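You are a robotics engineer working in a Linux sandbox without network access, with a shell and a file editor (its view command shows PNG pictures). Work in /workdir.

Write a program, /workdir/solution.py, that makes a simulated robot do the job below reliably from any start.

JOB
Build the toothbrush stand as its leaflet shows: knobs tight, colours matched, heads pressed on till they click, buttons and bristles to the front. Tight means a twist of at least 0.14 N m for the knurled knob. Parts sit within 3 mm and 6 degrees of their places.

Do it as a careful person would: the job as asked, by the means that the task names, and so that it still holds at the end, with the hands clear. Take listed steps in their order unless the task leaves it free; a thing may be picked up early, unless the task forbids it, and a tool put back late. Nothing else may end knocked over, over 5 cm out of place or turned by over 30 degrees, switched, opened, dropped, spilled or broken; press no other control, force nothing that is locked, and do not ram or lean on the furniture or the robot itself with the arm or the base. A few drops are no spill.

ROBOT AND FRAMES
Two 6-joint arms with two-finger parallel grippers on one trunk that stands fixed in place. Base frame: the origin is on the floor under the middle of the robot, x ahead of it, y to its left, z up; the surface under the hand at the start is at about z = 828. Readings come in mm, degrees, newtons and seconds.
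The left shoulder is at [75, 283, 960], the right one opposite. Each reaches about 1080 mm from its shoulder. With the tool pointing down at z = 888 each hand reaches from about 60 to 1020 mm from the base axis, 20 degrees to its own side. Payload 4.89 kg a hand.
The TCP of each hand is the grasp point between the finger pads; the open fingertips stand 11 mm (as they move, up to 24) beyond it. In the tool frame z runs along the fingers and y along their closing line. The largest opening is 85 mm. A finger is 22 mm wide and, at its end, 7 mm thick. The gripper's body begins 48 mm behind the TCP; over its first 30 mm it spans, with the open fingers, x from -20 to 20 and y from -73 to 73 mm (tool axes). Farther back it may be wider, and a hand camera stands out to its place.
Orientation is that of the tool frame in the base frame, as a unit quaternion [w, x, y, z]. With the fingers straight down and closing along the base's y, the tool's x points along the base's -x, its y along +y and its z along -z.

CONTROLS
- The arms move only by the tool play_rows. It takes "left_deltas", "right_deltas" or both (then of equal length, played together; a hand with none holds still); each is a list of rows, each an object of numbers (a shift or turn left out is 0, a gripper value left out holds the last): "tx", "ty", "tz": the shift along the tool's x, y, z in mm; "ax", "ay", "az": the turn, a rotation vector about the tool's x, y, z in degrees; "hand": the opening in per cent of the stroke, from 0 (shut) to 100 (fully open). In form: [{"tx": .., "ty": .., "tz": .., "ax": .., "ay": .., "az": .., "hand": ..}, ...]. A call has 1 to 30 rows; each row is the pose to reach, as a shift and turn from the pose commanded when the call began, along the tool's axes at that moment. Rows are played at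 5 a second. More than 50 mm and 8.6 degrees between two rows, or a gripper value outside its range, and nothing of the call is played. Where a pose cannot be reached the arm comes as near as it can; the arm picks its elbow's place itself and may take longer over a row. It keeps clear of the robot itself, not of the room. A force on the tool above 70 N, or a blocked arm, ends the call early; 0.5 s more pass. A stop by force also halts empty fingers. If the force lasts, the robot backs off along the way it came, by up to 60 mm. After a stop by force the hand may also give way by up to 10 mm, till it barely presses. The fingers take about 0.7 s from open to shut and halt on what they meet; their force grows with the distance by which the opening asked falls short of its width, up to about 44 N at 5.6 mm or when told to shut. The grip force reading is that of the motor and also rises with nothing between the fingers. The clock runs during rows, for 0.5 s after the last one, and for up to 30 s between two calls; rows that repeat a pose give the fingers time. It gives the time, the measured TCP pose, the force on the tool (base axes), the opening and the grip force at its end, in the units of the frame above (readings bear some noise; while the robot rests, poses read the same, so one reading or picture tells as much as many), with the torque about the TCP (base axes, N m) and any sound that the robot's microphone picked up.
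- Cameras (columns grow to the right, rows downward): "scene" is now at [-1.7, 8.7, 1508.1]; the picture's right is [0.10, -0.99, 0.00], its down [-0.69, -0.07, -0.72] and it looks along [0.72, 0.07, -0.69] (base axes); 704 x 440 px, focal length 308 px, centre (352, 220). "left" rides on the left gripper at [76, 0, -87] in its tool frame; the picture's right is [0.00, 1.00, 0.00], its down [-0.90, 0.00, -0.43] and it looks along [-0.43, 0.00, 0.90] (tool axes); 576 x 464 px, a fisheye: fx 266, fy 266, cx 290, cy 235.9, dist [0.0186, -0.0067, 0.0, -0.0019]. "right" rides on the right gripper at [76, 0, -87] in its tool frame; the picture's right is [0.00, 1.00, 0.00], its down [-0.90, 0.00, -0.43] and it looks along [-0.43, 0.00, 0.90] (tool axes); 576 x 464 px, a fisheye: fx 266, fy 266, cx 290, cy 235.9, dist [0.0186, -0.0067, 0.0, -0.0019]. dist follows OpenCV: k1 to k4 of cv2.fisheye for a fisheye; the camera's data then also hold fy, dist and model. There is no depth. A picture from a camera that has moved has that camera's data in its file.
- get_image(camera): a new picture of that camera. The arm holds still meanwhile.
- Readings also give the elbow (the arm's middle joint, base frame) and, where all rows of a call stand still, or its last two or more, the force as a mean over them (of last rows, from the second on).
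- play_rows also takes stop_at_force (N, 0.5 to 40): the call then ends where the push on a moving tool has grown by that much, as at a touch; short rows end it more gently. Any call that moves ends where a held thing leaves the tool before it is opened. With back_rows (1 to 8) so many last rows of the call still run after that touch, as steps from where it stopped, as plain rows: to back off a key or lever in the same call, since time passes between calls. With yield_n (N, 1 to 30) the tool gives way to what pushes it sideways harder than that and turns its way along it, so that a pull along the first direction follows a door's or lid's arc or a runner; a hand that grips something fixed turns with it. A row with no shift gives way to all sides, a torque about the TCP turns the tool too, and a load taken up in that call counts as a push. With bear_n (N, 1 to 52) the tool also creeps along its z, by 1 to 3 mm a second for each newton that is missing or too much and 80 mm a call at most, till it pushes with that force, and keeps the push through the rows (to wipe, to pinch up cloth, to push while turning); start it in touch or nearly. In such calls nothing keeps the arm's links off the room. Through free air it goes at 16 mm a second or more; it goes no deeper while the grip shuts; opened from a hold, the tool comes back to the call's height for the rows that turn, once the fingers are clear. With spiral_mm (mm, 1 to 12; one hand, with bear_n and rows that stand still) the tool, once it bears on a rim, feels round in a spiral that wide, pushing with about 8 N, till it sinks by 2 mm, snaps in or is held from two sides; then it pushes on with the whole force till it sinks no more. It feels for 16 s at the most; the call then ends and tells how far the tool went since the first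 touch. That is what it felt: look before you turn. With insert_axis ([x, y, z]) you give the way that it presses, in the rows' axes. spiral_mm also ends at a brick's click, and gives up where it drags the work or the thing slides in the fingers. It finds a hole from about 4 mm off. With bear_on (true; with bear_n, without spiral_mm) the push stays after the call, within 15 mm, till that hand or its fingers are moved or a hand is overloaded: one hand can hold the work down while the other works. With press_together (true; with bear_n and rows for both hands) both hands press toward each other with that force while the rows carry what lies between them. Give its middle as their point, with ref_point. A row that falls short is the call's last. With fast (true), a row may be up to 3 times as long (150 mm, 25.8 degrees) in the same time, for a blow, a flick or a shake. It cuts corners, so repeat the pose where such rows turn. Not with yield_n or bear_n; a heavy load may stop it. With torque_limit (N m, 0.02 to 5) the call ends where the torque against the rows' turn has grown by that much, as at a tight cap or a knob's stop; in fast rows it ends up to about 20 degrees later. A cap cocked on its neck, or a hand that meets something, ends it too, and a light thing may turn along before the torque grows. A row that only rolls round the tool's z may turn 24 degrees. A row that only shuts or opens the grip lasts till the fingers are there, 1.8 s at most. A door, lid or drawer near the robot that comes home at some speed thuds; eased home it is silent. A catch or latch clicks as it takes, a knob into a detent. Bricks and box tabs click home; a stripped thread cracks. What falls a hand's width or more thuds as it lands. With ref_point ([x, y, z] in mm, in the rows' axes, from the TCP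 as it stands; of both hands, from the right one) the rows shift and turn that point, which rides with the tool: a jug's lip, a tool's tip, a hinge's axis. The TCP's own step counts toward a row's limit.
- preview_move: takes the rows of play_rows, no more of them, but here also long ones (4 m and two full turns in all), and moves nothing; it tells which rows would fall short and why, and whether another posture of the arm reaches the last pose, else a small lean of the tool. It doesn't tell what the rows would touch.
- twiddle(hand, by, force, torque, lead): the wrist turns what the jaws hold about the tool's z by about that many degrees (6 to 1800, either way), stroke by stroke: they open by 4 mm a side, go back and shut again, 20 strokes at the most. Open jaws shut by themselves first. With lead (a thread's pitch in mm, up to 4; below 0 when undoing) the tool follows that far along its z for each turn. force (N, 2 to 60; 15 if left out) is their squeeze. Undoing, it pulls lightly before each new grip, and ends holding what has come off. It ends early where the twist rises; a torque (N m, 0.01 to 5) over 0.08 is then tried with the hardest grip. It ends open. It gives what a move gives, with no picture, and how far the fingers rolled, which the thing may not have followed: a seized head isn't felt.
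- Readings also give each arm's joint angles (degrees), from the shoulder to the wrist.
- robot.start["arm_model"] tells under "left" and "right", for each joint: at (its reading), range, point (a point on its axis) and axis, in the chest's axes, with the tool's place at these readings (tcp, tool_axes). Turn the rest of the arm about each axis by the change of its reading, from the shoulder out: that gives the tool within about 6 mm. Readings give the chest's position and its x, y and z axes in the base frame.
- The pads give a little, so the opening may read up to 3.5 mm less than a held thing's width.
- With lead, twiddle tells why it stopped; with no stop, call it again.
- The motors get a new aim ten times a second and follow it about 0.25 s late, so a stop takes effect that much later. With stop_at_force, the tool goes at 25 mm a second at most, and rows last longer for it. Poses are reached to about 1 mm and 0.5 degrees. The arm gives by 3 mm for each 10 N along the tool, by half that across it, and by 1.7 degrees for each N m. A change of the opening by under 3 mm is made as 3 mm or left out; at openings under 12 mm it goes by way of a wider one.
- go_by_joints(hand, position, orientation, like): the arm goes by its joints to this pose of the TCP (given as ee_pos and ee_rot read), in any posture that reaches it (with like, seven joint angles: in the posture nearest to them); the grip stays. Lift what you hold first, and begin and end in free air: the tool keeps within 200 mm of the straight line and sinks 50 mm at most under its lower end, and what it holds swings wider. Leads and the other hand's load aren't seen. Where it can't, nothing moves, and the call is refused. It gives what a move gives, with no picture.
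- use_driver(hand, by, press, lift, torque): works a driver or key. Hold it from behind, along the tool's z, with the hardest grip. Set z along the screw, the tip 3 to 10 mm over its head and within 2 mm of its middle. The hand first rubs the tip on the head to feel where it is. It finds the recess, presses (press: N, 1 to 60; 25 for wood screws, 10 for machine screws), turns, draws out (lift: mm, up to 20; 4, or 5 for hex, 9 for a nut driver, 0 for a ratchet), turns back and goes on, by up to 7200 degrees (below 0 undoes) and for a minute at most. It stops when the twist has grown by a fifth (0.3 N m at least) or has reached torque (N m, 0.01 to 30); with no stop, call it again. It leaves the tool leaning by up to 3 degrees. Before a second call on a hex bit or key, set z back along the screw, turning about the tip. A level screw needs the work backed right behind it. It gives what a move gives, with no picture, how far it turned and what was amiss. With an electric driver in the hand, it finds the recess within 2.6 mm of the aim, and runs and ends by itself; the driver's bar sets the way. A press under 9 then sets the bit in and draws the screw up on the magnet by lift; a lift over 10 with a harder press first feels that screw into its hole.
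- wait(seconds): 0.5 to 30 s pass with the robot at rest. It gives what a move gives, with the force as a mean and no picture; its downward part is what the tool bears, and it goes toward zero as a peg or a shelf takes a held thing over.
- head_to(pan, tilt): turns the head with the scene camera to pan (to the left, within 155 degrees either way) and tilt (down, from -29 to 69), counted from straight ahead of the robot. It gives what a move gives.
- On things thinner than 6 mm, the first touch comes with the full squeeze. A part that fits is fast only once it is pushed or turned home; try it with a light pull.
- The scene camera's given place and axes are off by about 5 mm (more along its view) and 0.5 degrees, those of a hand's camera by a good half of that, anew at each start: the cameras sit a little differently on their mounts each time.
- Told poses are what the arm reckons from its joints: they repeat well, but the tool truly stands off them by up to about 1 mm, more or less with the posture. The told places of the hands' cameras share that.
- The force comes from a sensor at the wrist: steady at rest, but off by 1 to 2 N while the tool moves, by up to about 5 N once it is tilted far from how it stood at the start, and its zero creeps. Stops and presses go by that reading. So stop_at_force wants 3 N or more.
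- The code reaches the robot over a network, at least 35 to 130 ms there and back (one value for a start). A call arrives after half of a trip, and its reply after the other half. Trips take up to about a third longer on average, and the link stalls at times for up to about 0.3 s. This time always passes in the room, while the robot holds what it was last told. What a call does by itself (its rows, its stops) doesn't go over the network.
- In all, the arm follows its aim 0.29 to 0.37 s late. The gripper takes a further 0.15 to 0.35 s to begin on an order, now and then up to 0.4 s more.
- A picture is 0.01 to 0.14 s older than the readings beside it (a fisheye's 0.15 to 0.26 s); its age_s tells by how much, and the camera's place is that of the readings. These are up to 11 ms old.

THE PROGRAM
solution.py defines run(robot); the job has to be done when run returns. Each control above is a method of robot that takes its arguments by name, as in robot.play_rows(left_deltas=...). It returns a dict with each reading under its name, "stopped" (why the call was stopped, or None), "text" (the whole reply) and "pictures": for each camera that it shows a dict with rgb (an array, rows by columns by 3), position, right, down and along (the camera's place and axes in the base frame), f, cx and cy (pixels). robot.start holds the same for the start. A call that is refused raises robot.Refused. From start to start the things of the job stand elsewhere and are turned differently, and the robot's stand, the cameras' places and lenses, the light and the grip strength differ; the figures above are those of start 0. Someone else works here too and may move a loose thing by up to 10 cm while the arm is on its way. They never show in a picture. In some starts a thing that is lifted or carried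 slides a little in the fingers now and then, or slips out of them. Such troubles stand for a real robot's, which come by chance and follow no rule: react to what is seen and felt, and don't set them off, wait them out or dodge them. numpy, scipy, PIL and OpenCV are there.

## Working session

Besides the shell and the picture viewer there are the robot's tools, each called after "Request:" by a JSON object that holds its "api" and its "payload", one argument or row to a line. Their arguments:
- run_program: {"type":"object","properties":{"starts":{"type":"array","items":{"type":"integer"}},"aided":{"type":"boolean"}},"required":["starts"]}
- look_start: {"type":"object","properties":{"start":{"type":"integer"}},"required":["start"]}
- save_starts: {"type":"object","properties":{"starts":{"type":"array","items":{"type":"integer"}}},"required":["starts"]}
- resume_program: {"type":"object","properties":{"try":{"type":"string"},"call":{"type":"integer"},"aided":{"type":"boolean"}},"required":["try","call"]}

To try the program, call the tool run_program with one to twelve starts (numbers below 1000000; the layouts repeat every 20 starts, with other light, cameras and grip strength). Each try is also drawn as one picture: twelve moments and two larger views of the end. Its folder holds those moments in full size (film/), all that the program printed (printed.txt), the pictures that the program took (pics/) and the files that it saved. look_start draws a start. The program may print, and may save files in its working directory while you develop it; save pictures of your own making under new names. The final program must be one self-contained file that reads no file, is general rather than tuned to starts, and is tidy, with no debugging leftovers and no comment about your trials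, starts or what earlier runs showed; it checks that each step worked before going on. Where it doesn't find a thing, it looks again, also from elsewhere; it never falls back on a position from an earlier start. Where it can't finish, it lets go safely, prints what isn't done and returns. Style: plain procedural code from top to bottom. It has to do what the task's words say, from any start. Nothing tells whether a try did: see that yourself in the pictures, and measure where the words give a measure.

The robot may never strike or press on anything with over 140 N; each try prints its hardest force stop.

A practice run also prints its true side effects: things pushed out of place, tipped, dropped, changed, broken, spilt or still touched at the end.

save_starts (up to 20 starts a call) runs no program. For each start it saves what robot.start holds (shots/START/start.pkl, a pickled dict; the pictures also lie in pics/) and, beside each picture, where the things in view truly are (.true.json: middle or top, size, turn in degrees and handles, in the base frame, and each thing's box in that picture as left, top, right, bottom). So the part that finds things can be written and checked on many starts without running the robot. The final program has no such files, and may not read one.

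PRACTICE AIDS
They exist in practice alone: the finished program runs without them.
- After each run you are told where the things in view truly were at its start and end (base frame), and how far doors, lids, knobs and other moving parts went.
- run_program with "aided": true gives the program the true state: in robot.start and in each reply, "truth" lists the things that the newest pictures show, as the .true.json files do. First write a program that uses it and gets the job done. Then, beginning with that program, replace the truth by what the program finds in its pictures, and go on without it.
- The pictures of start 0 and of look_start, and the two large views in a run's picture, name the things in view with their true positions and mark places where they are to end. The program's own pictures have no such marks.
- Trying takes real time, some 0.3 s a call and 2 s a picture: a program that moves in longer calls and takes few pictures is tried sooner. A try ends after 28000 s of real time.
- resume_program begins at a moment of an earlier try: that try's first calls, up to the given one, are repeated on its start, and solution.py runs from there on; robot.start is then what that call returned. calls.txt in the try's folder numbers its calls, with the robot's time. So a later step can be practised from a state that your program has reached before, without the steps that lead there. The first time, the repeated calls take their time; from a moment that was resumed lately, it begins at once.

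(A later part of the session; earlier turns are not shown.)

```bash
cd /workdir && cat src/d_see.py
```

```text
# ---------------------------------------------------------------- pictures

def make_view(picture):
    axes = np.stack([picture["right"], picture["down"], picture["along"]], 1)
    rgb = picture["rgb"].astype(np.float32) / 255
    view = {"rgb": rgb, "told": (np.array(picture["position"], float), axes),
            "focal": np.array([picture["f"], picture.get("fy", picture["f"])]),
            "centre": np.array([picture["cx"], picture["cy"]]),
            "dist": picture["dist"] if picture.get("model") == "fisheye" else None,
            "free": np.ones(rgb.shape[:2], np.float32)}
    return mounted(view, np.zeros(6))


def mounted(view, error):
    """The view with its camera shifted and turned on its mount by the given error."""
    place, axes = view["told"]
    return dict(view, place=place + axes @ error[:3],
                axes=axes @ Rotation.from_rotvec(error[3:], degrees=True).as_matrix())


def project(view, points):
    local = (np.asarray(points) - view["place"]) @ view["axes"]
    if view["dist"] is None:
        scale = 1 / np.maximum(local[..., 2], 1e-3)
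    else:
        radius = np.hypot(local[..., 0], local[..., 1]) + 1e-9
        angle = np.minimum(np.arctan2(radius, local[..., 2]), 1.6)
        scale = angle * np.polyval(np.r_[view["dist"][::-1], 1], angle ** 2) / radius
    return view["centre"] + view["focal"] * local[..., :2] * scale[..., None]


def sample(view, points, layer="rgb"):
    """What the picture, or its layer of a named colour, shows at a grid (rows by columns by 3) of points."""
    if layer not in view:
        view[layer] = shade(view["rgb"], layer).astype(np.float32)
    pixels = project(view, points).astype(np.float32)
    mode = cv2.INTER_CUBIC if layer == "rgb" else cv2.INTER_LINEAR
    return cv2.remap(view[layer], pixels[..., 0], pixels[..., 1], mode)


def cover(view, centres, radii):
    """Marks the pixels that the given balls hide."""
    ranges = np.linalg.norm(centres - view["place"], axis=1)
    for pixel, radius, distance in zip(project(view, centres), radii, ranges):
        if distance > 1.5 * radius:
            size = view["focal"][0] * np.arcsin(radius / distance)
            cv2.circle(view["free"], (int(pixel[0]), int(pixel[1])), int(size + 1), 0.0, -1)


def hand_view(hand, picture):
    view = mounted(make_view(picture), state["mount"][hand])
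    view["tool"] = place, axes = measured(hand)
    rows, columns = np.indices(view["free"].shape)
    view["free"][np.hypot(columns - view["centre"][0], rows - view["centre"][1]) > 1.06 * view["focal"][0]] = 0
    balls = gripper_shape(opening_of(hand))
    balls = balls[balls[:, 0] < 40]
    cover(view, place + balls[:, :3] @ axes.T, balls[:, 3])
    return view


def look(camera):
    picture = state["robot"].get_image(camera=camera)["pictures"][camera]
    return make_view(picture) if camera == "scene" else hand_view(camera, picture)


def level_grid(centre, half_x, half_y, cell):
    """Points of a level plane; rows run along x and columns along y."""
    x, y = np.meshgrid(np.arange(-half_x, half_x + cell / 2, cell),
                       np.arange(-half_y, half_y + cell / 2, cell), indexing="ij")
    return np.stack([x, y, 0 * x], -1) + centre


def shade(rgb, name):
    """From 0 to 1: how well the pixels fit a named colour."""
    hue, saturation, value = np.moveaxis(cv2.cvtColor(np.clip(rgb, 1e-3, 1).astype(np.float32), cv2.COLOR_RGB2HSV), -1, 0)
    if name == "black":
        return np.clip((0.24 - value) / 0.08, 0, 1)
    if name == "grey":
        return np.clip((0.32 - saturation) / 0.1, 0, 1) * np.clip((value - 0.15) / 0.06, 0, 1)
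    if name == "white":
        return np.clip((0.30 - saturation) / 0.1, 0, 1) * np.clip((value - 0.40) / 0.15, 0, 1)
    middle, tolerance, least = HUES[name]
    least = least * (1 - 0.3 * np.clip((value - 0.9) / 0.08, 0, 1))  # glare bleaches colours
    if name == "orange":  # wood in the shade comes close to it
        least = least + 0.3 * np.maximum(0.7 - value, 0)
    return (np.clip((tolerance - np.abs(wrap(hue - middle))) / 4 + 0.5, 0, 1)
            * np.clip((saturation - least) / 0.1 + 0.5, 0, 1) * np.clip((value - 0.06) / 0.05, 0, 1))


def smooth(layer, sigma):
    return cv2.GaussianBlur(layer.astype(np.float32), (0, 0), sigma)


def match(grid, probes, yaws):
    """Finds a pattern on a level grid. A probe is (layer, along, across); returns place, yaw, mean."""
    cell = grid[1, 0, 0] - grid[0, 0, 0]
    pad = int(max(np.hypot(along, across) for _, along, across in probes) / cell) + 2
    padded = {id(layer): np.pad(layer, pad) for layer, _, _ in probes}
    rows, columns = grid.shape[:2]
    best = (None, 0.0, -np.inf)
    for yaw in yaws:
        total = np.zeros((rows, columns), np.float32)
        for layer, along, across in probes:
            i, j = np.round((along * heading(yaw) + across * heading(yaw + 90))[:2] / cell).astype(int) + pad
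            total += padded[id(layer)][i:i + rows, j:j + columns]
        if total.max() / len(probes) > best[2]:
            best = (grid.reshape(-1, 3)[total.argmax()].copy(), float(yaw), total.max() / len(probes))
    return best


# ---------------------------------------------------------------- fitting outlines
# An outline is a list of strands: (points, tangents, outward, colour inside, colour outside or None).
# Inside, "dark" stands for anything darker than what lies outside, and None for anything unlike it.

EDGE_BLEED = 0.5  # by how much a coloured shape may look swollen or shrunk


def circle(centre, radius, count, axes=np.eye(3)):
    """Points, tangents and outward directions of a circle about the third of the axes."""
    angles = np.arange(count) * 2 * np.pi / count
    outward = np.outer(np.cos(angles), axes[:, 0]) + np.outer(np.sin(angles), axes[:, 1])
    return centre + radius * outward, np.cross(axes[:, 2], outward), outward


def find_edges(view, strand, reach):
    """Looks across a strand for its edge in the picture.

    Returns the directions searched, how far off the edge lies, where it was found and where
    the strand is in sight at all.
    """
    points, tangents, outward, inside, outside = strand
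    normals = unit(np.cross(tangents, points - view["place"]))
    normals *= np.sign((normals * outward).sum(1, keepdims=True) + 1e-9)
    step = np.linalg.norm(points - view["place"], axis=1).mean() / view["focal"][0] / 4
    half = int(reach / step) + 1
    steps = np.arange(-half - 14, half + 15) * step
    grid = points[:, None] + normals[:, None] * steps[None, :, None]
    rgb = cv2.blur(sample(view, grid), (3, 1))
    tried, rows = np.arange(14, 2 * half + 15), np.arange(len(points))[:, None]
    step_over = rgb[:, tried + 5] - rgb[:, tried - 5]
    if inside in ("dark", None):
        contrast = step_over.mean(2) if inside else np.linalg.norm(step_over, axis=2)
        merit = np.ones_like(contrast)
    else:
        within = cv2.blur(shade(rgb, inside).astype(np.float32), (9, 1))
        beyond = 1 - within if outside is None else cv2.blur(shade(rgb, outside).astype(np.float32), (9, 1))
        contrast = np.linalg.norm(step_over, axis=2)
        merit = within[:, tried - 7] * beyond[:, tried + 7]
    best = ((merit * np.minimum(contrast, 0.3)) * (1 - 0.3 * np.abs(steps[tried]) / reach)).argmax(1)[:, None]
    near = best + 14 + np.arange(-9, 10)
    light = np.maximum(rgb, 0) ** 1.6  # the lens blurs light, not pixel values
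    change = light[rows, best + 24] - light[rows, best + 4]
    slope = ((light[rows, near + 1] - light[rows, near - 1]) * change).sum(2)
    weight = np.maximum(slope - 0.4 * slope.max(1, keepdims=True), 0) + 1e-9
    in_sight = sample(view, points[None], "free")[0] > 0.5
    found = in_sight & (merit[rows, best][:, 0] > 0.3) & (contrast[rows, best][:, 0] > 0.04)
    return normals, (weight * steps[near]).sum(1) / weight.sum(1), found, in_sight


def fit_outline(views, outline, at, axes, play, reaches, frame=np.eye(3)):
    """Shifts and turns a thing till outline(view, at, axes) lies on the edges in the views.

    play tells how far it may well shift along, and turn about, the axes of the frame.
    Returns its place, its axes, the share of the outline in sight that fits, and how many points do.
    """
    firmness = 1 / np.maximum(np.r_[play[:3], np.radians(play[3:]), EDGE_BLEED], 1e-4) ** 2
    total = np.zeros(7)
    for reach in reaches:
        rows, misses, pixel, sighted = [], [], [], 0
        for view in views:
            for strand in outline(view, at, axes):
                if len(strand[0]):
                    normals, offsets, found, in_sight = find_edges(view, strand, reach)
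                    bleeds = np.full(len(found), strand[3] not in ("dark", None))
                    rows.append(np.c_[normals @ frame, np.cross(strand[0] - at, normals) @ frame, bleeds][found])
                    misses.append(offsets[found])
                    pixel.append(np.linalg.norm(strand[0][found] - view["place"], axis=1) / view["focal"][0])
                    sighted += in_sight.sum()
        if sum(map(len, misses)) < 6:
            return at, axes, 0.0, 0
        rows, misses, pixel = np.concatenate(rows), np.concatenate(misses), np.concatenate(pixel)
        move = np.zeros(7)
        for scale in (1.0, 0.5, 0.3, 0.2, 0.2):
            weight = 1 / (1 + ((misses - rows @ move) / np.maximum(scale * reach, 0.4 * pixel)) ** 2) / pixel ** 2
            move = np.linalg.solve(rows.T @ (weight[:, None] * rows) + np.diag(firmness),
                                   rows.T @ (weight * misses) - firmness * total)
        total[:6] += move[:6]
        at, axes = at + frame @ move[:3], Rotation.from_rotvec(frame @ move[3:6]).as_matrix() @ axes
    fitting = int((np.abs(misses - rows @ move) < 0.25 + 0.7 * pixel).sum())
    return at, axes, fitting / sighted, fitting


def plate_outline(view, at, axes):
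    """The plate's edges: of each wall the upper or the lower one, whichever borders on the background."""
    sides = [((along, side * 24.0, 0), (1, 0, 0), (0, side, 0)) for along in range(-112, 113, 7) for side in (-1, 1)]
    sides += [((side * 120.0, across, 0), (0, 1, 0), (side, 0, 0)) for across in range(-18, 19, 3) for side in (-1, 1)]
    for along in DISCS:
        rim, tangents, outward = circle(np.array([along, 0, 0]), PLATE_HOLE, 24)
        sides += list(zip(rim, tangents, -outward))
    points, tangents, outward = np.moveaxis(np.array(sides, float), 1, 0) @ axes.T
    hidden = ((view["place"] - at - points) * outward).sum(1) < 0
    return [(at + points[which] + height * axes[:, 2], tangents[which], outward[which], colour, None)
            for which, height, colour in ((hidden, SIZE["plate"][1], "bamboo"), (~hidden, 0, "brown"))]


def stand_outline(view, at, axes):
    """The discs on the base, or the plate once it hides them."""
    if parts_of("plate", placed=True):
        return plate_outline(view, at + SIZE["spacer"][1] * axes[:, 2], axes)
    return [circle(at + along * axes[:, 0], DISC_RADIUS, 48, axes) + (colour, "grey")
            for along, colour in zip(DISCS, state["base"]["colours"])]


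def limbs(view, at, axes, profile, lowest):
    """The two edges along which a turned shape bends out of sight."""
    profile, axis, sight = np.array(profile, float), axes[:, 2], view["place"] - at
    heights = np.linspace(lowest + 2, profile[-1, 0] - 2, 20)
    radii = np.interp(heights, *profile.T)
    slopes = np.interp(heights + 0.5, *profile.T) - np.interp(heights - 0.5, *profile.T)
    aside = sight - (sight @ axis) * axis
    cosine = (radii - slopes * (heights - sight @ axis)) / (np.linalg.norm(aside) + 1e-6)
    shown = np.tile(np.abs(cosine) < 1, 2)
    heights, radii, slopes, cosine = (np.tile(row, 2)[shown, None] for row in (heights, radii, slopes, cosine))
    sides = np.repeat([-1, 1], 20)[shown, None]
    outward = cosine * unit(aside) + sides * np.sqrt(1 - cosine ** 2) * np.cross(axis, unit(aside))
    return at + heights * axis + radii * outward, axis + slopes * outward, outward


def arc(view, at, axes, height, radius, near, way=0):
    """The near or the far part of a circle round a turned shape; outward is along its axis if way is given."""
    points, tangents, outward = circle(at + height * axes[:, 2], radius, 36, axes)
    keep = (((view["place"] - points) * outward).sum(1) > 0) == near
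    return points[keep], tangents[keep], (0 * outward + way * axes[:, 2] if way else outward)[keep]


def outline_of(part):
    """The function that gives a part's outline as seen in a view."""
    kind, colour = part["kind"], part.get("colour", "teal")
    radius, height = SIZE[kind]

    def outline(view, at, axes):
        seen = view, at, axes
        if kind == "spacer":
            top = at + height * axes[:, 2]
            return [circle(top, 7.8, 32, axes) + (None, None), circle(top, 4.0, 16, axes) + ("dark", None)]
        if kind == "knob" and part.get("lost"):  # its top is a mirror, and may look like anything
            return [circle(at + height * axes[:, 2], 9.0, 36, axes) + (None, None)]
        if kind == "knob":
            return [arc(*seen, height, 9.0, False) + ("grey", None)]
        whole = kind != "handle" or part.get("held") or not upright(part)
        strands = [limbs(*seen, PROFILE[kind], 10 * (kind == "handle") if whole else 66) + (colour, None)]
        if kind == "beaker":  # from close by, its glossy sides only mirror what is around
            strands = [] if part.get("held") else strands
            strands += [arc(*seen, height, 25.3, True) + ("dark", None), arc(*seen, height, radius, False) + (colour, None),
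                        arc(*seen, 0, radius, True, -1) + (None, None)]
        if kind == "head":
            strands.append(arc(*seen, 1.8, 5.8, True, -1) + (colour, None))
        if kind == "handle":
            strands.append(arc(*seen, 129.2, 9.6, True, 1) + (colour, "grey"))
            strands.append(arc(*seen, 130.6, 9.2, False) + ("grey", None))
            if whole:  # both edges of the light ring above its foot
                strands.append(arc(*seen, 10.4, radius, True, -1) + ("dark", None))
                strands.append(arc(*seen, 5.5, 13.6, True, 1) + ("dark", None))
        return strands

    return plate_outline if kind == "plate" else outline


def brush_outline(view, at, axes):
    """The round brush at the top of a head, which points to the head's front."""
    seen = view, at + axes @ BRUSH_AT, axes[:, [0, 2, 1]] * (1, 1, -1)
    radius, length = BRUSH_SIZE
    return [limbs(*seen, ((0, radius), (length, radius)), 0) + (None, None),
            arc(*seen, length, radius, (view["place"] - at) @ axes[:, 1] > 0, 1) + (None, None)]


def label_outline(view, at, axes):
    """A handle's button, and the long edges of the light label round it."""
    strands = [circle(at + axes @ BUTTON_AT, BUTTON_RADIUS, 14, axes[:, [2, 0, 1]]) + ("dark", None)]
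    heights = np.arange(72, 101, 2)
    for side in (-1, 1):
        way = axes @ heading(side * LABEL_HALF_ANGLE - 90)
        if unit((view["place"] - at) * (1, 1, 0)) @ way > 0.5:
            along, outward = (np.tile(row, (len(heights), 1)) for row in (axes[:, 2], side * np.cross(way, axes[:, 2])))
            strands.append((at + 13.3 * way + heights[:, None] * along, along, outward, "dark", None))
    return strands


# ---------------------------------------------------------------- finding the base

def spot_base(view):
    """Looks for four coloured discs in a row on grey; returns the base or None."""
    grid = level_grid((720, 20, state["table"] + BASE_THICK), 330, 480, 3.0)
    rgb, free = sample(view, grid), sample(view, grid, "free")
    colours = {name: smooth(shade(rgb, name) * free, 2) for name in COLOURS}
    coloured, grey = np.max(list(colours.values()), 0), smooth(shade(rgb, "grey") * free, 1)
    probes = [(coloured, along + dx, dy) for along in DISCS for dx, dy in ((-8, 0), (8, 0), (0, -8), (0, 8))]
    probes += [(grey, along, across) for along in (-100, -45, 0, 45, 100, 140, 180) for across in (-30, 30)]
    at, yaw, score = match(grid, probes, range(0, 360, 2))
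    base = {"at": at, "yaw": wrap(yaw)}
    spots = [np.round((at + along * heading(yaw) - grid[0, 0])[:2] / 3).astype(int) for along in DISCS]
    spots = np.clip(spots, 0, np.array(grey.shape) - 1)
    base["colours"] = [max(COLOURS, key=lambda name: colours[name][i, j]) for i, j in spots]
    return base if score > 0.6 and len(set(base["colours"])) == 4 else None


def fit_mount(hand, views):
    """Finds how the camera sits on its mount, and where the base is, from views of the discs."""
    base, error = dict(state["base"]), state["mount"][hand]
    for reaches in ((8, 4, 2), (3, 1.5)):
        seen = []
        for view in views:
            view = mounted(view, error)
            for along, colour in zip(DISCS, base["colours"]):
                centre, _, _, count = fit_outline(
                    [view], lambda view, at, axes: [circle(at, DISC_RADIUS, 48) + (colour, "grey")],
                    base["at"] + along * heading(base["yaw"]), np.eye(3), (20, 20, 10, 0, 0, 0), reaches)
                if count > 32:
                    seen.append((view, along, project(view, centre)))
        if len(seen) < 2.5 * len(views):
            return False

        def misses(q):
            pixels = [project(mounted(view, q[4:]), q[:3] + along * heading(q[3])) - pixel
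                      for view, along, pixel in seen]
            return np.r_[np.ravel(pixels), q[4:7] * 0.1, q[7:] * 1.0]

        fit = least_squares(misses, np.r_[base["at"], base["yaw"], error], loss="soft_l1", f_scale=0.3)
        base["at"], base["yaw"], error = fit.x[:3], fit.x[3], fit.x[4:]
    if np.percentile(np.abs(fit.fun), 90) > 0.7:
        return False
    state["mount"][hand] = error
    state.update(base=base, table=base["at"][2] - BASE_THICK)
    return True
```

```bash
cd /workdir && cat src/e_world.py src/f_find.py src/g_survey.py
```

```text
# ---------------------------------------------------------------- what stands where
# A part is a dict: kind, colour, at (the middle of its foot), axes (x along the stand's row, z its
# own axis) and, as the job goes on: along (its place on the base), held (by which hand), grip,
# lost, fallen, placed (on its seat), fast (pressed home or turned right) and done.

def parts_of(kind, **having):
    return [part for part in state["parts"]
            if part["kind"] == kind and all(part.get(key, False) == value for key, value in having.items())]


def part_blocks(part):
    radius, height = SIZE[part["kind"]]
    at, axes = part["at"], part["axes"]
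    if part["kind"] == "plate":
        return [block(at + axes[:, 2] * height / 2, (120, radius, height / 2), axes=axes)]
    if part["kind"] == "handle":
        return [post(at, radius, 116, axes), post(at, 11, 130, axes), post(at, 2.5, height, axes)]
    if part["kind"] == "head":
        return [post(at, radius, height, axes), block(at + axes @ (0, -6, 61), (7, 5, 7), axes=axes)]
    return [post(at, radius, height, axes)]


def load_shape(part):
    """Balls that cover a held part, in the tool frame."""
    radius, height = SIZE[part["kind"]]
    if part["kind"] == "plate":
        points, radius = [(x, y, 4) for x in range(-115, 116, 10) for y in (-19, 0, 19)], 5.0
    else:
        points = [(0, 0, z) for z in np.linspace(0.7 * radius, height - radius, int(height / radius) + 1)]
    offset, axes = part["grip"]
    return np.c_[offset + np.array(points) @ axes.T, np.full(len(points), radius)]


def base_block():
    return block(on_base(36, -BASE_THICK / 2), (162, 45, BASE_THICK / 2), state["base"]["yaw"])


def tray_block(hand):
    tray = state["trays"][hand]
    return block(tray["at"], TRAY_HALF + (100,), tray["yaw"])


def floor_under(points):
    """The height of the counter, tray floor, base or fitted plate under the points."""
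    flat = np.reshape(points, (-1, 3)) * (1, 1, 0) + UP * (state["table"] + 1)
    floor = np.full(len(flat), state["table"])
    supports = [(tray_block(hand), TRAY_FLOOR) for hand in state["trays"]]
    supports.append((base_block(), BASE_THICK))
    if parts_of("plate", placed=True):
        supports.append((block(on_base(0), (120, 24, 50), state["base"]["yaw"]), BASE_THICK + SEAT["handle"][1]))
    for support, height in supports:
        floor[distances(flat, support[None])[0] < 0] = state["table"] + height
    return floor.reshape(np.shape(points)[:-1])


def rim_through(part):
    """The yaw of the tray's rim that the part is wedged on, or None if it stands free."""
    tray = state["trays"]["left"]
    beyond = np.abs((part["at"] - tray["at"]) @ yaw_axes(tray["yaw"]))[:2] - TRAY_HALF
    if part["kind"] == "spacer" and upright(part) and -6.5 < beyond.max() < 3:
        return tray["yaw"] + 90 * (beyond[0] > beyond[1])
    return None


def other(hand):
    return "right" if hand == "left" else "left"


BEHIND_TRAY = {"left": ((-65, 265), (235, 100, 215)), "right": ((110, 190), (190, 50, 90))}


def obstacles(without=()):
    """What the hands keep clear of: all that is known, and the room behind and beside the trays."""
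    table = state["table"]
    blocks = [block((900, 0, table - 200), (520, 1500, 200))]
    if "base" in state:
        blocks += [base_block(), post(on_base(RING), 32, 5)] + [post(on_base(along), 3, ROD_HEIGHT) for along in RODS]
        blocks += [post(on_base(along), 3, 9) for along in DISCS] + state["holders"] + state["busy"]
    for part in state["parts"]:
        if "at" in part and not part.get("held") and not any(part is left_out for left_out in without):
            blocks += part_blocks(part)
    for hand, tray in state["trays"].items():
        axes = yaw_axes(tray["yaw"])
        for centre, half in (((-128, 0), (2, 100, TRAY_RIM)), ((128, 0), (2, 100, TRAY_RIM)),
                             ((0, -98), (130, 2, TRAY_RIM)), ((0, 98), (130, 2, TRAY_RIM)),
                             ((0, 0), TRAY_HALF + (TRAY_FLOOR,)), ((0, 330), (320, 100, 215)), BEHIND_TRAY[hand]):
            blocks.append(block(tray["at"] + axes[:, :2] @ centre, half, axes=axes))
        if "room" in tray:  # this tray has two pegs and two rests for the plate; the leaflet leans back beside it
            blocks += [post(tray["at"] + axes @ (-90, across, 0), 3.5, TRAY_RIM) for across in (-55, 0)]
            blocks += [block(tray["at"] + axes @ (along, 64, 0), (5, 28, TRAY_RIM), axes=axes) for along in (-70, 70)]
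            leaning = axes @ Rotation.from_euler("x", 90 - LEAFLET_LEAN, degrees=True).as_matrix()
            middle = tray["at"] + axes @ (-200 - tray["room"], -130, 0) + leaning @ (0, 148, -90)
            blocks.append(block(middle, (200, 148, 90), axes=leaning))
    return np.array(blocks)


def room_at(points, blocks):
    """How far points on the floor are from whatever stands up from it."""
    standing = blocks[blocks[:, 2] + blocks[:, 14] > state["table"] + TRAY_FLOOR + 1]
    return distances(points + UP * 12, standing).min(0)


def park(hand):
    travel(hand, make_pose((380, 400 * SIDE[hand], state["table"] + 320), 0))


def use(hand):
    """Gets the other hand out of the way."""
    if state["working"] != hand:
        park(other(hand))
        state["working"] = hand


def viewpoint(hand, point, distance, yaw, tilt=0.0):
    """A free pose within reach whose tool points at the point from about that far away."""
    pose = make_pose(point, yaw, tilt)
    pose[:3] -= distance * tool_axes(pose)[:, 2]
    blocks = obstacles()
    balls = np.r_[gripper_shape(STROKE), carried(hand)]
    for height in range(0, 260, 15):
        tried = within_reach(hand, raised(pose, height), 25)
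        if clearance(hand, tried, balls, blocks)[1] > 22:
            break
    return tried


def look_around(hand, point, looks):
    """Views of a point; each look is a yaw (inwards for either hand), a tilt and a distance."""
    use(hand)
    views = []
    for yaw, tilt, distance in looks:
        pose = viewpoint(hand, point, distance, yaw * SIDE[hand], tilt)
        if arm_shape(hand, pose)[0] > 0:
            travel(hand, pose, None if len(carried(hand)) else STROKE)
            views.append(look(hand))
    if not views:
        raise Trouble("the %s hand cannot look there" % hand)
    return views


# ---------------------------------------------------------------- finding the parts

def blend(views, grid, name):
    """How well the named colour fits at the grid's points, averaged over the views that see them."""
    total, seen = 0.03, 0.1
    for view in views:
        free = sample(view, grid, "free")
        total, seen = total + sample(view, grid, name) * free, seen + free
    return smooth(total / seen, 1)


def floor_grid(centre, spread, cell):
    grid = level_grid(centre, spread, spread, cell)
    grid[..., 2] = floor_under(grid)
    return grid


def peaks(grid, score, apart, least):
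    """The best few places on a grid, some way apart."""
    score, found = score.copy(), []
    while len(found) < 6 and score.max() > least:
        found.append((grid.reshape(-1, 3)[score.argmax()].copy(), score.max()))
        score[np.linalg.norm((grid - found[-1][0])[..., :2], axis=2) < apart] = -1
    return found


def spot_tray(views, near, colour):
    """A tray of the given colour."""
    grid = level_grid(np.r_[near[:2], state["table"] + TRAY_RIM - 4], 270, 300, 3.0)
    inside = blend(views, grid, colour)
    outside = 1 - inside
    rim = [(sign * TRAY_HALF[0], across, sign, 0) for sign in (-1, 1) for across in (-80, -50, -20, 10, 30)]
    rim += [(along, -TRAY_HALF[1], 0, -1) for along in range(-105, 106, 30)]
    probes = [(layer, along + out * x, across + out * y)
              for along, across, x, y in rim for layer, out in ((inside, -7), (outside, 6))]
    at, yaw, score = match(grid, probes, range(-120, -59, 2))
    return {"at": np.r_[at[:2], state["table"]], "yaw": yaw} if score > 0.7 else None


def bare_reach(views, point, way, least):
    """How far from a point the counter, followed from some way off, stays bare in a direction."""
    grid = level_grid(np.array([least + 54.0, 0, 0]), 54, 70, 2.0)
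    bare = blend(views, point + grid @ yaw_axes(way).T, "wood").mean(1)
    return grid[np.argmax(np.r_[bare[:-1] < 0.7, True]), 0, 0] - 3


def spot_plate(views, near, spread):
    """Where the plate may be if it lies level, its foot as high as the given point."""
    grid = level_grid(near + UP * SIZE["plate"][1], spread + 130, spread + 130, 2.5)
    wood = blend(views, grid, "bamboo")
    bare = 1 - wood
    probes = [(wood, along, across) for along in (-115, -92, -45, 0, 45, 92, 115) for across in (-19, 19)]
    probes += [(bare, along, across) for along in (-92, -30, 30, 92) for across in (-31, 31)]
    probes += [(bare, along, across) for along in (-127, 127) + DISCS for across in (-4, 4)]
    at, yaw, score = match(grid, probes, range(-180, 0, 3))
    return [(at - UP * SIZE["plate"][1], yaw_axes(yaw))] if score > 0.6 else []


def body_likeness(views, part, feet, axis):
    """How well a handle, head or beaker with its foot at each of the points fits the views."""
    profile = np.array(PROFILE[part["kind"]])
    colour = part.get("colour", "teal")
    heights = {"handle": (35, 55, 108, 122), "head": (4, 14, 26), "beaker": (8, 42, 78)}[part["kind"]]
    total, seen = 0.0, 0.3
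    for view in views:
        for height in heights:
            centres = feet + height * axis
            aside = unit(np.cross(axis, centres - view["place"]))
            inner, outer = 0.5 * np.interp(height, *profile.T) * aside, (SIZE[part["kind"]][0] + 5) * aside
            fit = sum(sample(view, centres + side * inner, colour) - 0.7 * sample(view, centres + side * outer, colour)
                      for side in (-1, 1)) / 2
            free = sample(view, centres, "free")
            total, seen = total + fit * free, seen + free
    return smooth(total / seen, 1)


def top_likeness(views, kind, feet):
    """How well the top of a spacer, knob or beaker with its foot at each of the points fits the views.

    A steel top is brighter than the tray, and less colourful than the counter.
    """
    cell = feet[1, 0, 0] - feet[0, 0, 0]
    inner, outer = {"spacer": (3.9, 7.8), "knob": (-1, 9.7), "beaker": (23.5, 28.0)}[kind]
    radii = np.linalg.norm(level_grid(np.zeros(3), round(outer + 3), round(outer + 3), cell), axis=2)
    pattern = (np.clip(outer - radii + 0.5, 0, 1) * np.clip(radii - inner + 0.5, 0, 1)).astype(np.float32)
    pattern -= pattern.mean()
    tops, total, seen = feet + UP * SIZE[kind][1], 0.01, 0.04
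    for view in views:
        free, rgb = sample(view, tops, "free"), sample(view, tops)
        if kind == "beaker":
            marks = [rgb[..., 1] * sample(view, tops, "teal")]
        else:
            marks = [rgb.min(2), np.clip(0.6 - 1.2 * np.ptp(rgb, axis=2), 0, 1) ** 2]
        total, seen = total + np.sqrt(np.clip(marks, 0, 0.75)) * free, seen + free
    scores = []
    for layer in total / seen:
        picture = np.pad(layer.astype(np.float32), len(pattern) // 2, mode="edge")
        contrast = cv2.matchTemplate(picture, pattern, cv2.TM_CCORR) / (pattern ** 2).sum()
        scores.append(cv2.matchTemplate(picture, pattern, cv2.TM_CCOEFF_NORMED) * np.clip(contrast / 0.12, 0, 1))
    return np.where(floor_under(feet) == state["table"] + TRAY_FLOOR, scores[0], np.max(scores, 0))


def ruled_out(part, at, axes):
    """Whether the part, put there, would be inside something else or where it was twice sought in vain.

    The light tray and the things at the back of the counter are too easily taken for steel parts.
    """
    points = at + np.outer((0.5, 0.75), axes[:, 2]) * SIZE[part["kind"]][1]
    if part["kind"] in ("spacer", "knob") and (distances(points, tray_block("right")[None]).min() < 12
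                                               or points[0, 0] > state["edge"] + BARE_DEPTH):
        return True
    return (distances(points, obstacles([part])).min() < -2
            or sum(np.linalg.norm(points[0] - miss) < 8 for miss in part.get("missed", ())) > 1)


def spot_upright(views, part, near, spread, perches):
    """Where the part may stand, on the floor or at any of the given heights above it; the likeliest place first."""
    kind, found = part["kind"], []
    slim = kind in ("handle", "head")
    for perch in perches:
        feet = floor_grid(near, spread + SIZE[kind][0] + 4, 2.0 if slim else 1.0) + UP * perch
        likeness = body_likeness(views, part, feet, UP) if slim else top_likeness(views, kind, feet)
        found += peaks(feet, likeness, SIZE[kind][0] + 5, 0.25 if kind in PROFILE else 0.4)
    axes = yaw_axes(yaw_of(part) if "axes" in part else -90.0)
    return [(foot, axes) for foot, _ in sorted(found, key=lambda peak: -peak[1])]


def find_upright(views, part, near, spread, perches=(0,)):
    """Looks for the part standing near a point; notes where it is and returns whether it was found."""
    kind = part["kind"]
    if kind == "plate":
        guesses = spot_plate(views, near, spread)
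        play = (8, 8, 15, 8, 8, 5) if part.get("fallen") and len(views) > 1 else (8, 8, 5, 0.3, 0.3, 5)
    else:
        guesses = spot_upright(views, part, near, spread, perches)
        play = (8, 8, 4, 6, 6, 0) if kind == "beaker" and part.get("fallen") else (8, 8, 4 * (len(perches) > 1), 0, 0, 0)
    steel, lost = kind in ("spacer", "knob"), part.get("lost")
    fits = [fit_outline(views, outline_of(dict(part, axes=axes)), at, axes, play, (3, 1.5) if steel else (8, 4, 2))
            for at, axes in guesses]
    least = {"spacer": 0.6, "knob": 0.52, "head": 0.52}.get(kind, 0.4) if lost else 0.4
    fits = [fit for fit in fits if fit[2] > least and not ruled_out(part, *fit[:2])]
    if fits:
        if lost or "at" in part:
            fits.sort(key=lambda fit: 0.01 * np.linalg.norm(fit[0] - part.get("at", fit[0])) - fit[2])
        at, axes, _, _ = fits[0]
        if kind != "plate" and at[2] < floor_under(at) + 3:
            at[2] = floor_under(at)
        part.update(at=at, axes=axes)
    return bool(fits)


def find_standing(views, part, near, spread):
    """Looks for the part near a point, where it may also have come to rest on a rim or on the stand."""
    if part["kind"] == "plate":
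        return any(find_upright(views, part, np.r_[near[:2], state["table"] + height], spread) for height in (12, 88))
    return find_upright(views, part, near, spread, (0, 7, 14))


def streak_likeness(layers, kind, direction):
    """How well the streaky shine of a spacer or knob that lies that way fits each view's layers at each point."""
    length, half = SIZE[kind][1], {"spacer": 5.0, "knob": 7.5}[kind]
    offsets = level_grid(np.zeros(3), length // 2 + 14, length // 2 + 14, 1.0) @ yaw_axes(direction)
    along, across = np.abs(offsets[..., 0]), np.abs(offsets[..., 1])
    zones = [(along < length / 2 - 1) & (across < half) & (side * offsets[..., 1] >= 0) & (end * offsets[..., 0] >= 0)
             for side in (-1, 1) for end in (-1, 1)]
    zones.append((np.abs(along - length / 2 - 9) < 4) & (across < half))
    zones.append((along < length / 2) & (np.abs(across - half - 9) < 2))
    c, s, _ = heading(direction)
    total, seen = 0.0, 0.3
    for slope_x, slope_y, grey, free in layers:
        crosswise, lengthwise = np.minimum(np.abs([slope_y * c - slope_x * s, slope_x * c + slope_y * s]) / 0.12, 1)
        total, seen = total + (crosswise - 1.5 * lengthwise) * grey * free, seen + free
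    means = [cv2.filter2D((total / seen).astype(np.float32), -1, (zone / zone.sum()).astype(np.float32)) for zone in zones]
    return np.min(means[:4], 0) - np.maximum(np.max(means[4:], 0), 0)


def spot_lying(views, part, near, spread):
    """Where the part may lie on its side: its middle and the way its axis points."""
    kind = part["kind"]
    radius, length = SIZE[kind]
    grid = floor_grid(near, spread + length / 2, 2.0 if kind in PROFILE else 1.0) + UP * radius
    if kind not in PROFILE:
        layers = []
        for view in views:
            slopes = np.gradient(smooth(np.sqrt(np.clip(sample(view, grid).mean(2), 0, 1)), 0.6))
            layers.append((*slopes, sample(view, grid, "grey"), sample(view, grid, "free")))
        directions = np.arange(0, 180, 6 if kind == "spacer" else 10)
        scores = np.array([streak_likeness(layers, kind, direction) for direction in directions])
        ways = directions[scores.argmax(0)].ravel()
        return [(at, ways[np.linalg.norm(grid - at, axis=2).argmin()], score)
                for at, score in peaks(grid, scores.max(0), length, 0.13)]
    heights, radii = np.array(PROFILE[kind]).T
    inside = blend(views, grid, part.get("colour", "teal"))
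    outside = 1 - inside
    probes = [(outside, height - length / 2, across) for height in (-7, heights[-1] + 12) for across in (-3, 0, 3)]
    for height in np.linspace(4, heights[-1] - 4, 7):
        for side in (-1, 1):
            radius = np.interp(height, heights, radii)
            probes.append((inside, height - length / 2, side * 0.5 * radius))
            probes.append((outside, height - length / 2, side * (radius + 5)))
    found = []
    for _ in range(3):
        at, direction, score = match(grid, probes, range(0, 360, 6))
        if score < 0.68:
            break
        found.append((at, direction, score))
        inside[np.linalg.norm((grid - at)[..., :2], axis=2) < length / 2] = 0
    return found


def find_lying(views, part, near, spread):
    """Looks for the part lying near a point; notes where it is and returns whether it was found."""
    kind = part["kind"]
    length, found = SIZE[kind][1], []
    guesses = spot_lying(views, part, near, spread) if kind != "plate" else []
    if kind in PROFILE and "at" in part and not upright(part):
        guesses.insert(0, (middle_of(part), bearing(part["axes"][:, 2]), 1.0))
    for middle, direction, _ in guesses:
        axes = lying_axes(direction)
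        fits = [(middle - axes[:, 2] * length / 2, axes, 1.0, 0)]
        if kind in PROFILE:
            other_end = fits[0][0] + axes[:, 2] * (PROFILE[kind][-1][0] + 2), lying_axes(direction + 180)
            fits = [fit_outline(views, outline_of(dict(part, axes=axes)), *guess, (8, 8, 6, 10, 10, 10), (8, 5, 3, 1.5))
                    for guess in (fits[0][:2], other_end)]
        found.append(max(fits, key=lambda fit: fit[3]))
    found = [fit for fit in found if fit[2] > 0.45 and not ruled_out(part, *fit[:2])]
    if found:
        at, axes, _, _ = max(found, key=lambda fit: fit[2])
        part.update(at=at, axes=axes)
    return bool(found)


def end_darkness(views, part, height):
    """How dark the middle of one end of a part looks, from 0 to 1; middling if no view shows that end."""
    outward = part["axes"][:, 2] * (1 if height else -1)
    centre = part["at"] + height * part["axes"][:, 2]
    points = circle(centre, 0.15 * SIZE[part["kind"]][0], 8, part["axes"])[0][None]
    around = circle(centre, 0.65 * SIZE[part["kind"]][0], 16, part["axes"])[0][None]
    if part["kind"] == "beaker":
        around = circle(middle_of(part), SIZE["beaker"][0], 16, part["axes"])[0][None]
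    shares = [sample(view, points).mean() / (np.median(sample(view, around).mean(2)) + 0.02) for view in views
              if unit(view["place"] - centre) @ outward > 0.3 and sample(view, points, "free").min() > 0.5]
    return 1 - min(np.median(shares), 1) if shares else 0.3


def bristle_yaw(views, part):
    """The yaw of an upright head, from its blue bristles or, if glare bleaches them, from the shape of its brush."""
    ways = np.array([heading(angle) for angle in range(0, 360, 2)])
    grid = part["at"] + np.array([60, 61.5, 63])[:, None, None] * UP + 10 * ways
    total, seen = 0.0, 0.2
    for view in views:
        weight = sample(view, grid, "free") * np.clip(4 * (unit(view["place"] - grid) * ways).sum(2) - 0.6, 0, 1)
        total, seen = total + (sample(view, grid, "bristle") * weight).sum(0), seen + weight.sum(0)
    share = total / seen
    score = np.mean([np.roll(share, step) for step in range(-9, 10)], 0) - np.mean(
        [np.roll(share, side * step) for step in range(14, 24) for side in (-1, 1)], 0)
    if score.max() < 0.15:
        fits = [fit_outline(views, brush_outline, part["at"], yaw_axes(yaw), (1, 1, 1, 0, 0, 12), (2, 1.2))
                for yaw in range(0, 360, 15)]
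        return bearing(max(fits, key=lambda fit: fit[3])[1][:, 0])
    steps = score.argmax() + np.arange(-15, 16)
    weights = np.maximum(share[steps % 180] - 0.25 * score.max(), 0)
    return wrap(2 * (weights @ steps) / weights.sum() + 90)


def label_yaw(views, part):
    """The yaw of an upright handle; None if the views do not show its button and label."""
    def outline(*seen):
        return [limbs(*seen, PROFILE["handle"], 66) + (part["colour"], None)] + label_outline(*seen)

    best, most = None, 20
    for view, turn in itertools.product(views, range(-45, 46, 15)):
        sight = unit(view["place"] - middle_of(part))
        if sight[2] < 0.92:
            at, axes, _, _ = fit_outline([view], outline, part["at"], yaw_axes(bearing(sight) + 90 + turn),
                                         (1.5, 1.5, 1.5, 0.5, 0.5, 15), (2.5, 2, 1.2))
            count = fit_outline([view], label_outline, at, axes, np.zeros(6), (1.2,))[3]
            if count > most and -axes[:, 1] @ heading(bearing(sight)) > 0.6:
                best, most = bearing(axes[:, 0]), count
    return best


# ---------------------------------------------------------------- surveying

CALIBRATION_LOOKS = ((0, 0, 170), (0, -28, 140), (70, 0, 115), (100, 22, 120),
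                     (0, 12, 115), (-70, 25, 120), (-120, 0, 115), (-40, -15, 125))
TRAY_LOOKS = {"left": ((0, 0, 150), (70, 0, 150), (-20, -20, 170)),
              "right": ((0, -20, 190), (40, -30, 170), (-40, -30, 170))}
SEARCH_LOOKS = ((0, -15, 200), (65, 0, 180), (-50, -20, 180))
SEAT_LOOKS = ((40, -20, 120), (-40, -20, 120))
CLOSE_LOOKS = ((135, -25, 120), (45, -25, 120), (0, 10, 110), (-45, -25, 120), (-135, -25, 120))


def find_base():
    """Finds the base roughly, with the head's camera or else with a hand's."""
    base = spot_base(make_view(state["robot"].start["pictures"]["scene"]))
    for hand, sideways in (("right", 0), ("left", 0), ("right", -200), ("left", 200)):
        if base is None:
            base = spot_base(look_around(hand, (720, sideways, state["table"]), ((0, 0, 330),))[0])
    if base is None:
        raise Trouble("the base was not found")
    state["base"] = base


def calibrate(hand):
    """Looks at the discs from many sides to find the camera's true place on the hand."""
    for _ in range(3):
        views = look_around(hand, on_base(0), CALIBRATION_LOOKS[:1])
        state["base"] = spot_base(views[0]) or state["base"]
        if fit_mount(hand, views + look_around(hand, on_base(0), CALIBRATION_LOOKS[1:])):
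            return
    raise Trouble("the base could not be measured")


def survey_tray(hand, colour, parts):
    """Finds the tray on the hand's side of the base, and the parts in it."""
    views, tray = [], None
    for aside, ahead in ((280, 0), (340, -90), (220, 90)):
        if tray is None:
            point = on_base(36) + (ahead, SIDE[hand] * aside, 0)
            views += look_around(hand, point, ((0, -10, 270),))
            tray = spot_tray(views, point, colour)
    if tray is None:
        raise Trouble("the %s tray was not found" % hand)
    state["trays"][hand] = tray
    if hand == "left":
        tray["room"] = bare_reach(views, tray["at"], tray["yaw"] + 180, TRAY_HALF[0] + 16)
        state["edge"] = tray["at"][0] - bare_reach(views, tray["at"], 180, TRAY_HALF[1] + 12)
    views = look_around(hand, tray["at"] + UP * (10 if hand == "left" else 60), TRAY_LOOKS[hand])
    for part in parts:
        near = tray["at"] + UP * (TRAY_RIM if part["kind"] == "plate" else 0)
        part["last seen"] = near
        part["lost"] = not find_upright(views, part, near, 140)
        if part["kind"] in HOLDERS and not part["lost"]:
            state["holders"].append(post(part["at"], *HOLDERS[part["kind"]]))


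def face_by_row(parts):
    """Handles and heads that stand in a row in their tray face across that row."""
    standing = [part for part in parts if "at" in part]
    tray = yaw_axes(state["trays"]["right"]["yaw"])
    slopes = []
    for first, second in itertools.combinations(standing, 2):
        along, across, _ = (first["at"] - second["at"]) @ tray
        if first["kind"] == second["kind"] and abs(across) < 0.1 * abs(along):
            slopes.append(np.degrees(np.arctan(across / along)))
    for part in standing:
        part["axes"] = tray @ yaw_axes(np.median(slopes) if slopes else 0.0)


def survey():
    """Calibrates both hands' cameras on the base and finds the trays and all the parts."""
    brushes = parts_of("handle") + parts_of("head")
    others = [part for kind in ("plate", "beaker", "spacer", "knob") for part in parts_of(kind)]
    find_base()
    calibrate("right")
    survey_tray("right", "grey", brushes)
    face_by_row(brushes)
    calibrate("left")
    survey_tray("left", "black", others)
    for part in state["parts"]:
        if part["lost"]:
            search(part)


def nearer_hand(point):
    spare = {hand: arm_shape(hand, make_pose(np.r_[point[:2], state["table"] + 200], 0))[0] for hand in state["mount"]}
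    return state["working"] if spare[state["working"]] > 60 else max(spare, key=spare.get)


def examine(part):
    """Looks at a roughly found part from all round: just where it is, which end is which, where it faces."""
    kind, middle = part["kind"], middle_of(part)
    views, blocks = look_around(nearer_hand(middle), middle, CLOSE_LOOKS), obstacles([part])
    views = [view for view in views if distances(np.linspace(view["place"], middle + 8 * UP, 60), blocks).min() > 0] or views
    if not (find_standing(views, part, middle, 25) or find_lying(views, part, middle, 25)):
        part.setdefault("missed", []).append(middle)
        return False
    if kind == "knob" or (kind == "beaker" and not upright(part)):
        foot, top = (end_darkness(views, part, height) for height in (0, SIZE[kind][1]))
        if (top > foot) == (kind == "knob"):
            turn_over(part)
    moved = part.get("fallen") or np.linalg.norm(part["at"] - part["last seen"]) > 4
    if kind in ("handle", "head") and upright(part) and moved:
        yaw = (label_yaw if kind == "handle" else bristle_yaw)(views, part)
        part["axes"] = part["axes"] if yaw is None else yaw_axes(yaw)
    return True


def search(part):
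    """Looks for a part where it was last seen, then all over the work area; returns whether it was found."""
    last = part["last seen"] = part.pop("at", part["last seen"])
    sweep = [on_base(36) + (ahead, aside, 0) for ahead in (-140, 90) for aside in (-460, -230, 0, 230, 420)]
    points = [last] + sorted(sweep, key=lambda point: np.linalg.norm(point - last))
    points.insert(3, last)
    for point in points:
        point = np.r_[point[:2], state["table"] + 40]
        try:
            views = look_around(nearer_hand(point), point, SEARCH_LOOKS)
            if any(find(views, part, point, 150) and examine(part) for find in (find_standing, find_lying)):
                part.update(lost=False, fallen=not upright(part))
                return True
        except Trouble as trouble:
            print("Looking elsewhere:", trouble)
        part.pop("at", None)
    return False


def follow_stand(views, guesses=()):
    """Measures the stand anew, from where it was and from any guesses; returns whether the views showed it."""
    base = state["base"]
    before = base["at"], yaw_axes(base["yaw"])
    fits = [fit_outline(views, stand_outline, *guess, (8, 8, 0, 0, 0, 3), (6, 3, 1.5)) for guess in (before, *guesses)]
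    at, axes, _, count = max(fits, key=lambda fit: fit[3])
    if count < 45:
        return False
    base["at"], base["yaw"] = at, bearing(axes[:, 0])
    for part in state["parts"]:
        if part.get("placed"):
            part["at"] = at + axes @ before[1].T @ (part["at"] - before[0])
            part["axes"] = axes @ before[1].T @ part["axes"]
    return True


def locate_stand(hand):
    """Looks for the stand from farther off, in case it has been moved; returns the views taken."""
    views, level = [], UP * SEAT["plate"][0]
    for yaw in (0, 50, -50):
        views += look_around(hand, on_base(36) + level + (30, 0, 0), ((yaw, -20, 170),))
        if parts_of("plate", placed=True):
            ends = heading(state["base"]["yaw"])
            guesses = [(at - level, yaw_axes(bearing(axes[:, 0] * (axes[:, 0] @ ends))))
                       for at, axes in spot_plate(views, on_base(0) + level, 110)]
        else:
            guesses = [(base["at"], yaw_axes(base["yaw"])) for base in [spot_base(views[-1])] if base]
        if follow_stand(views, guesses):
            break
    return views
```

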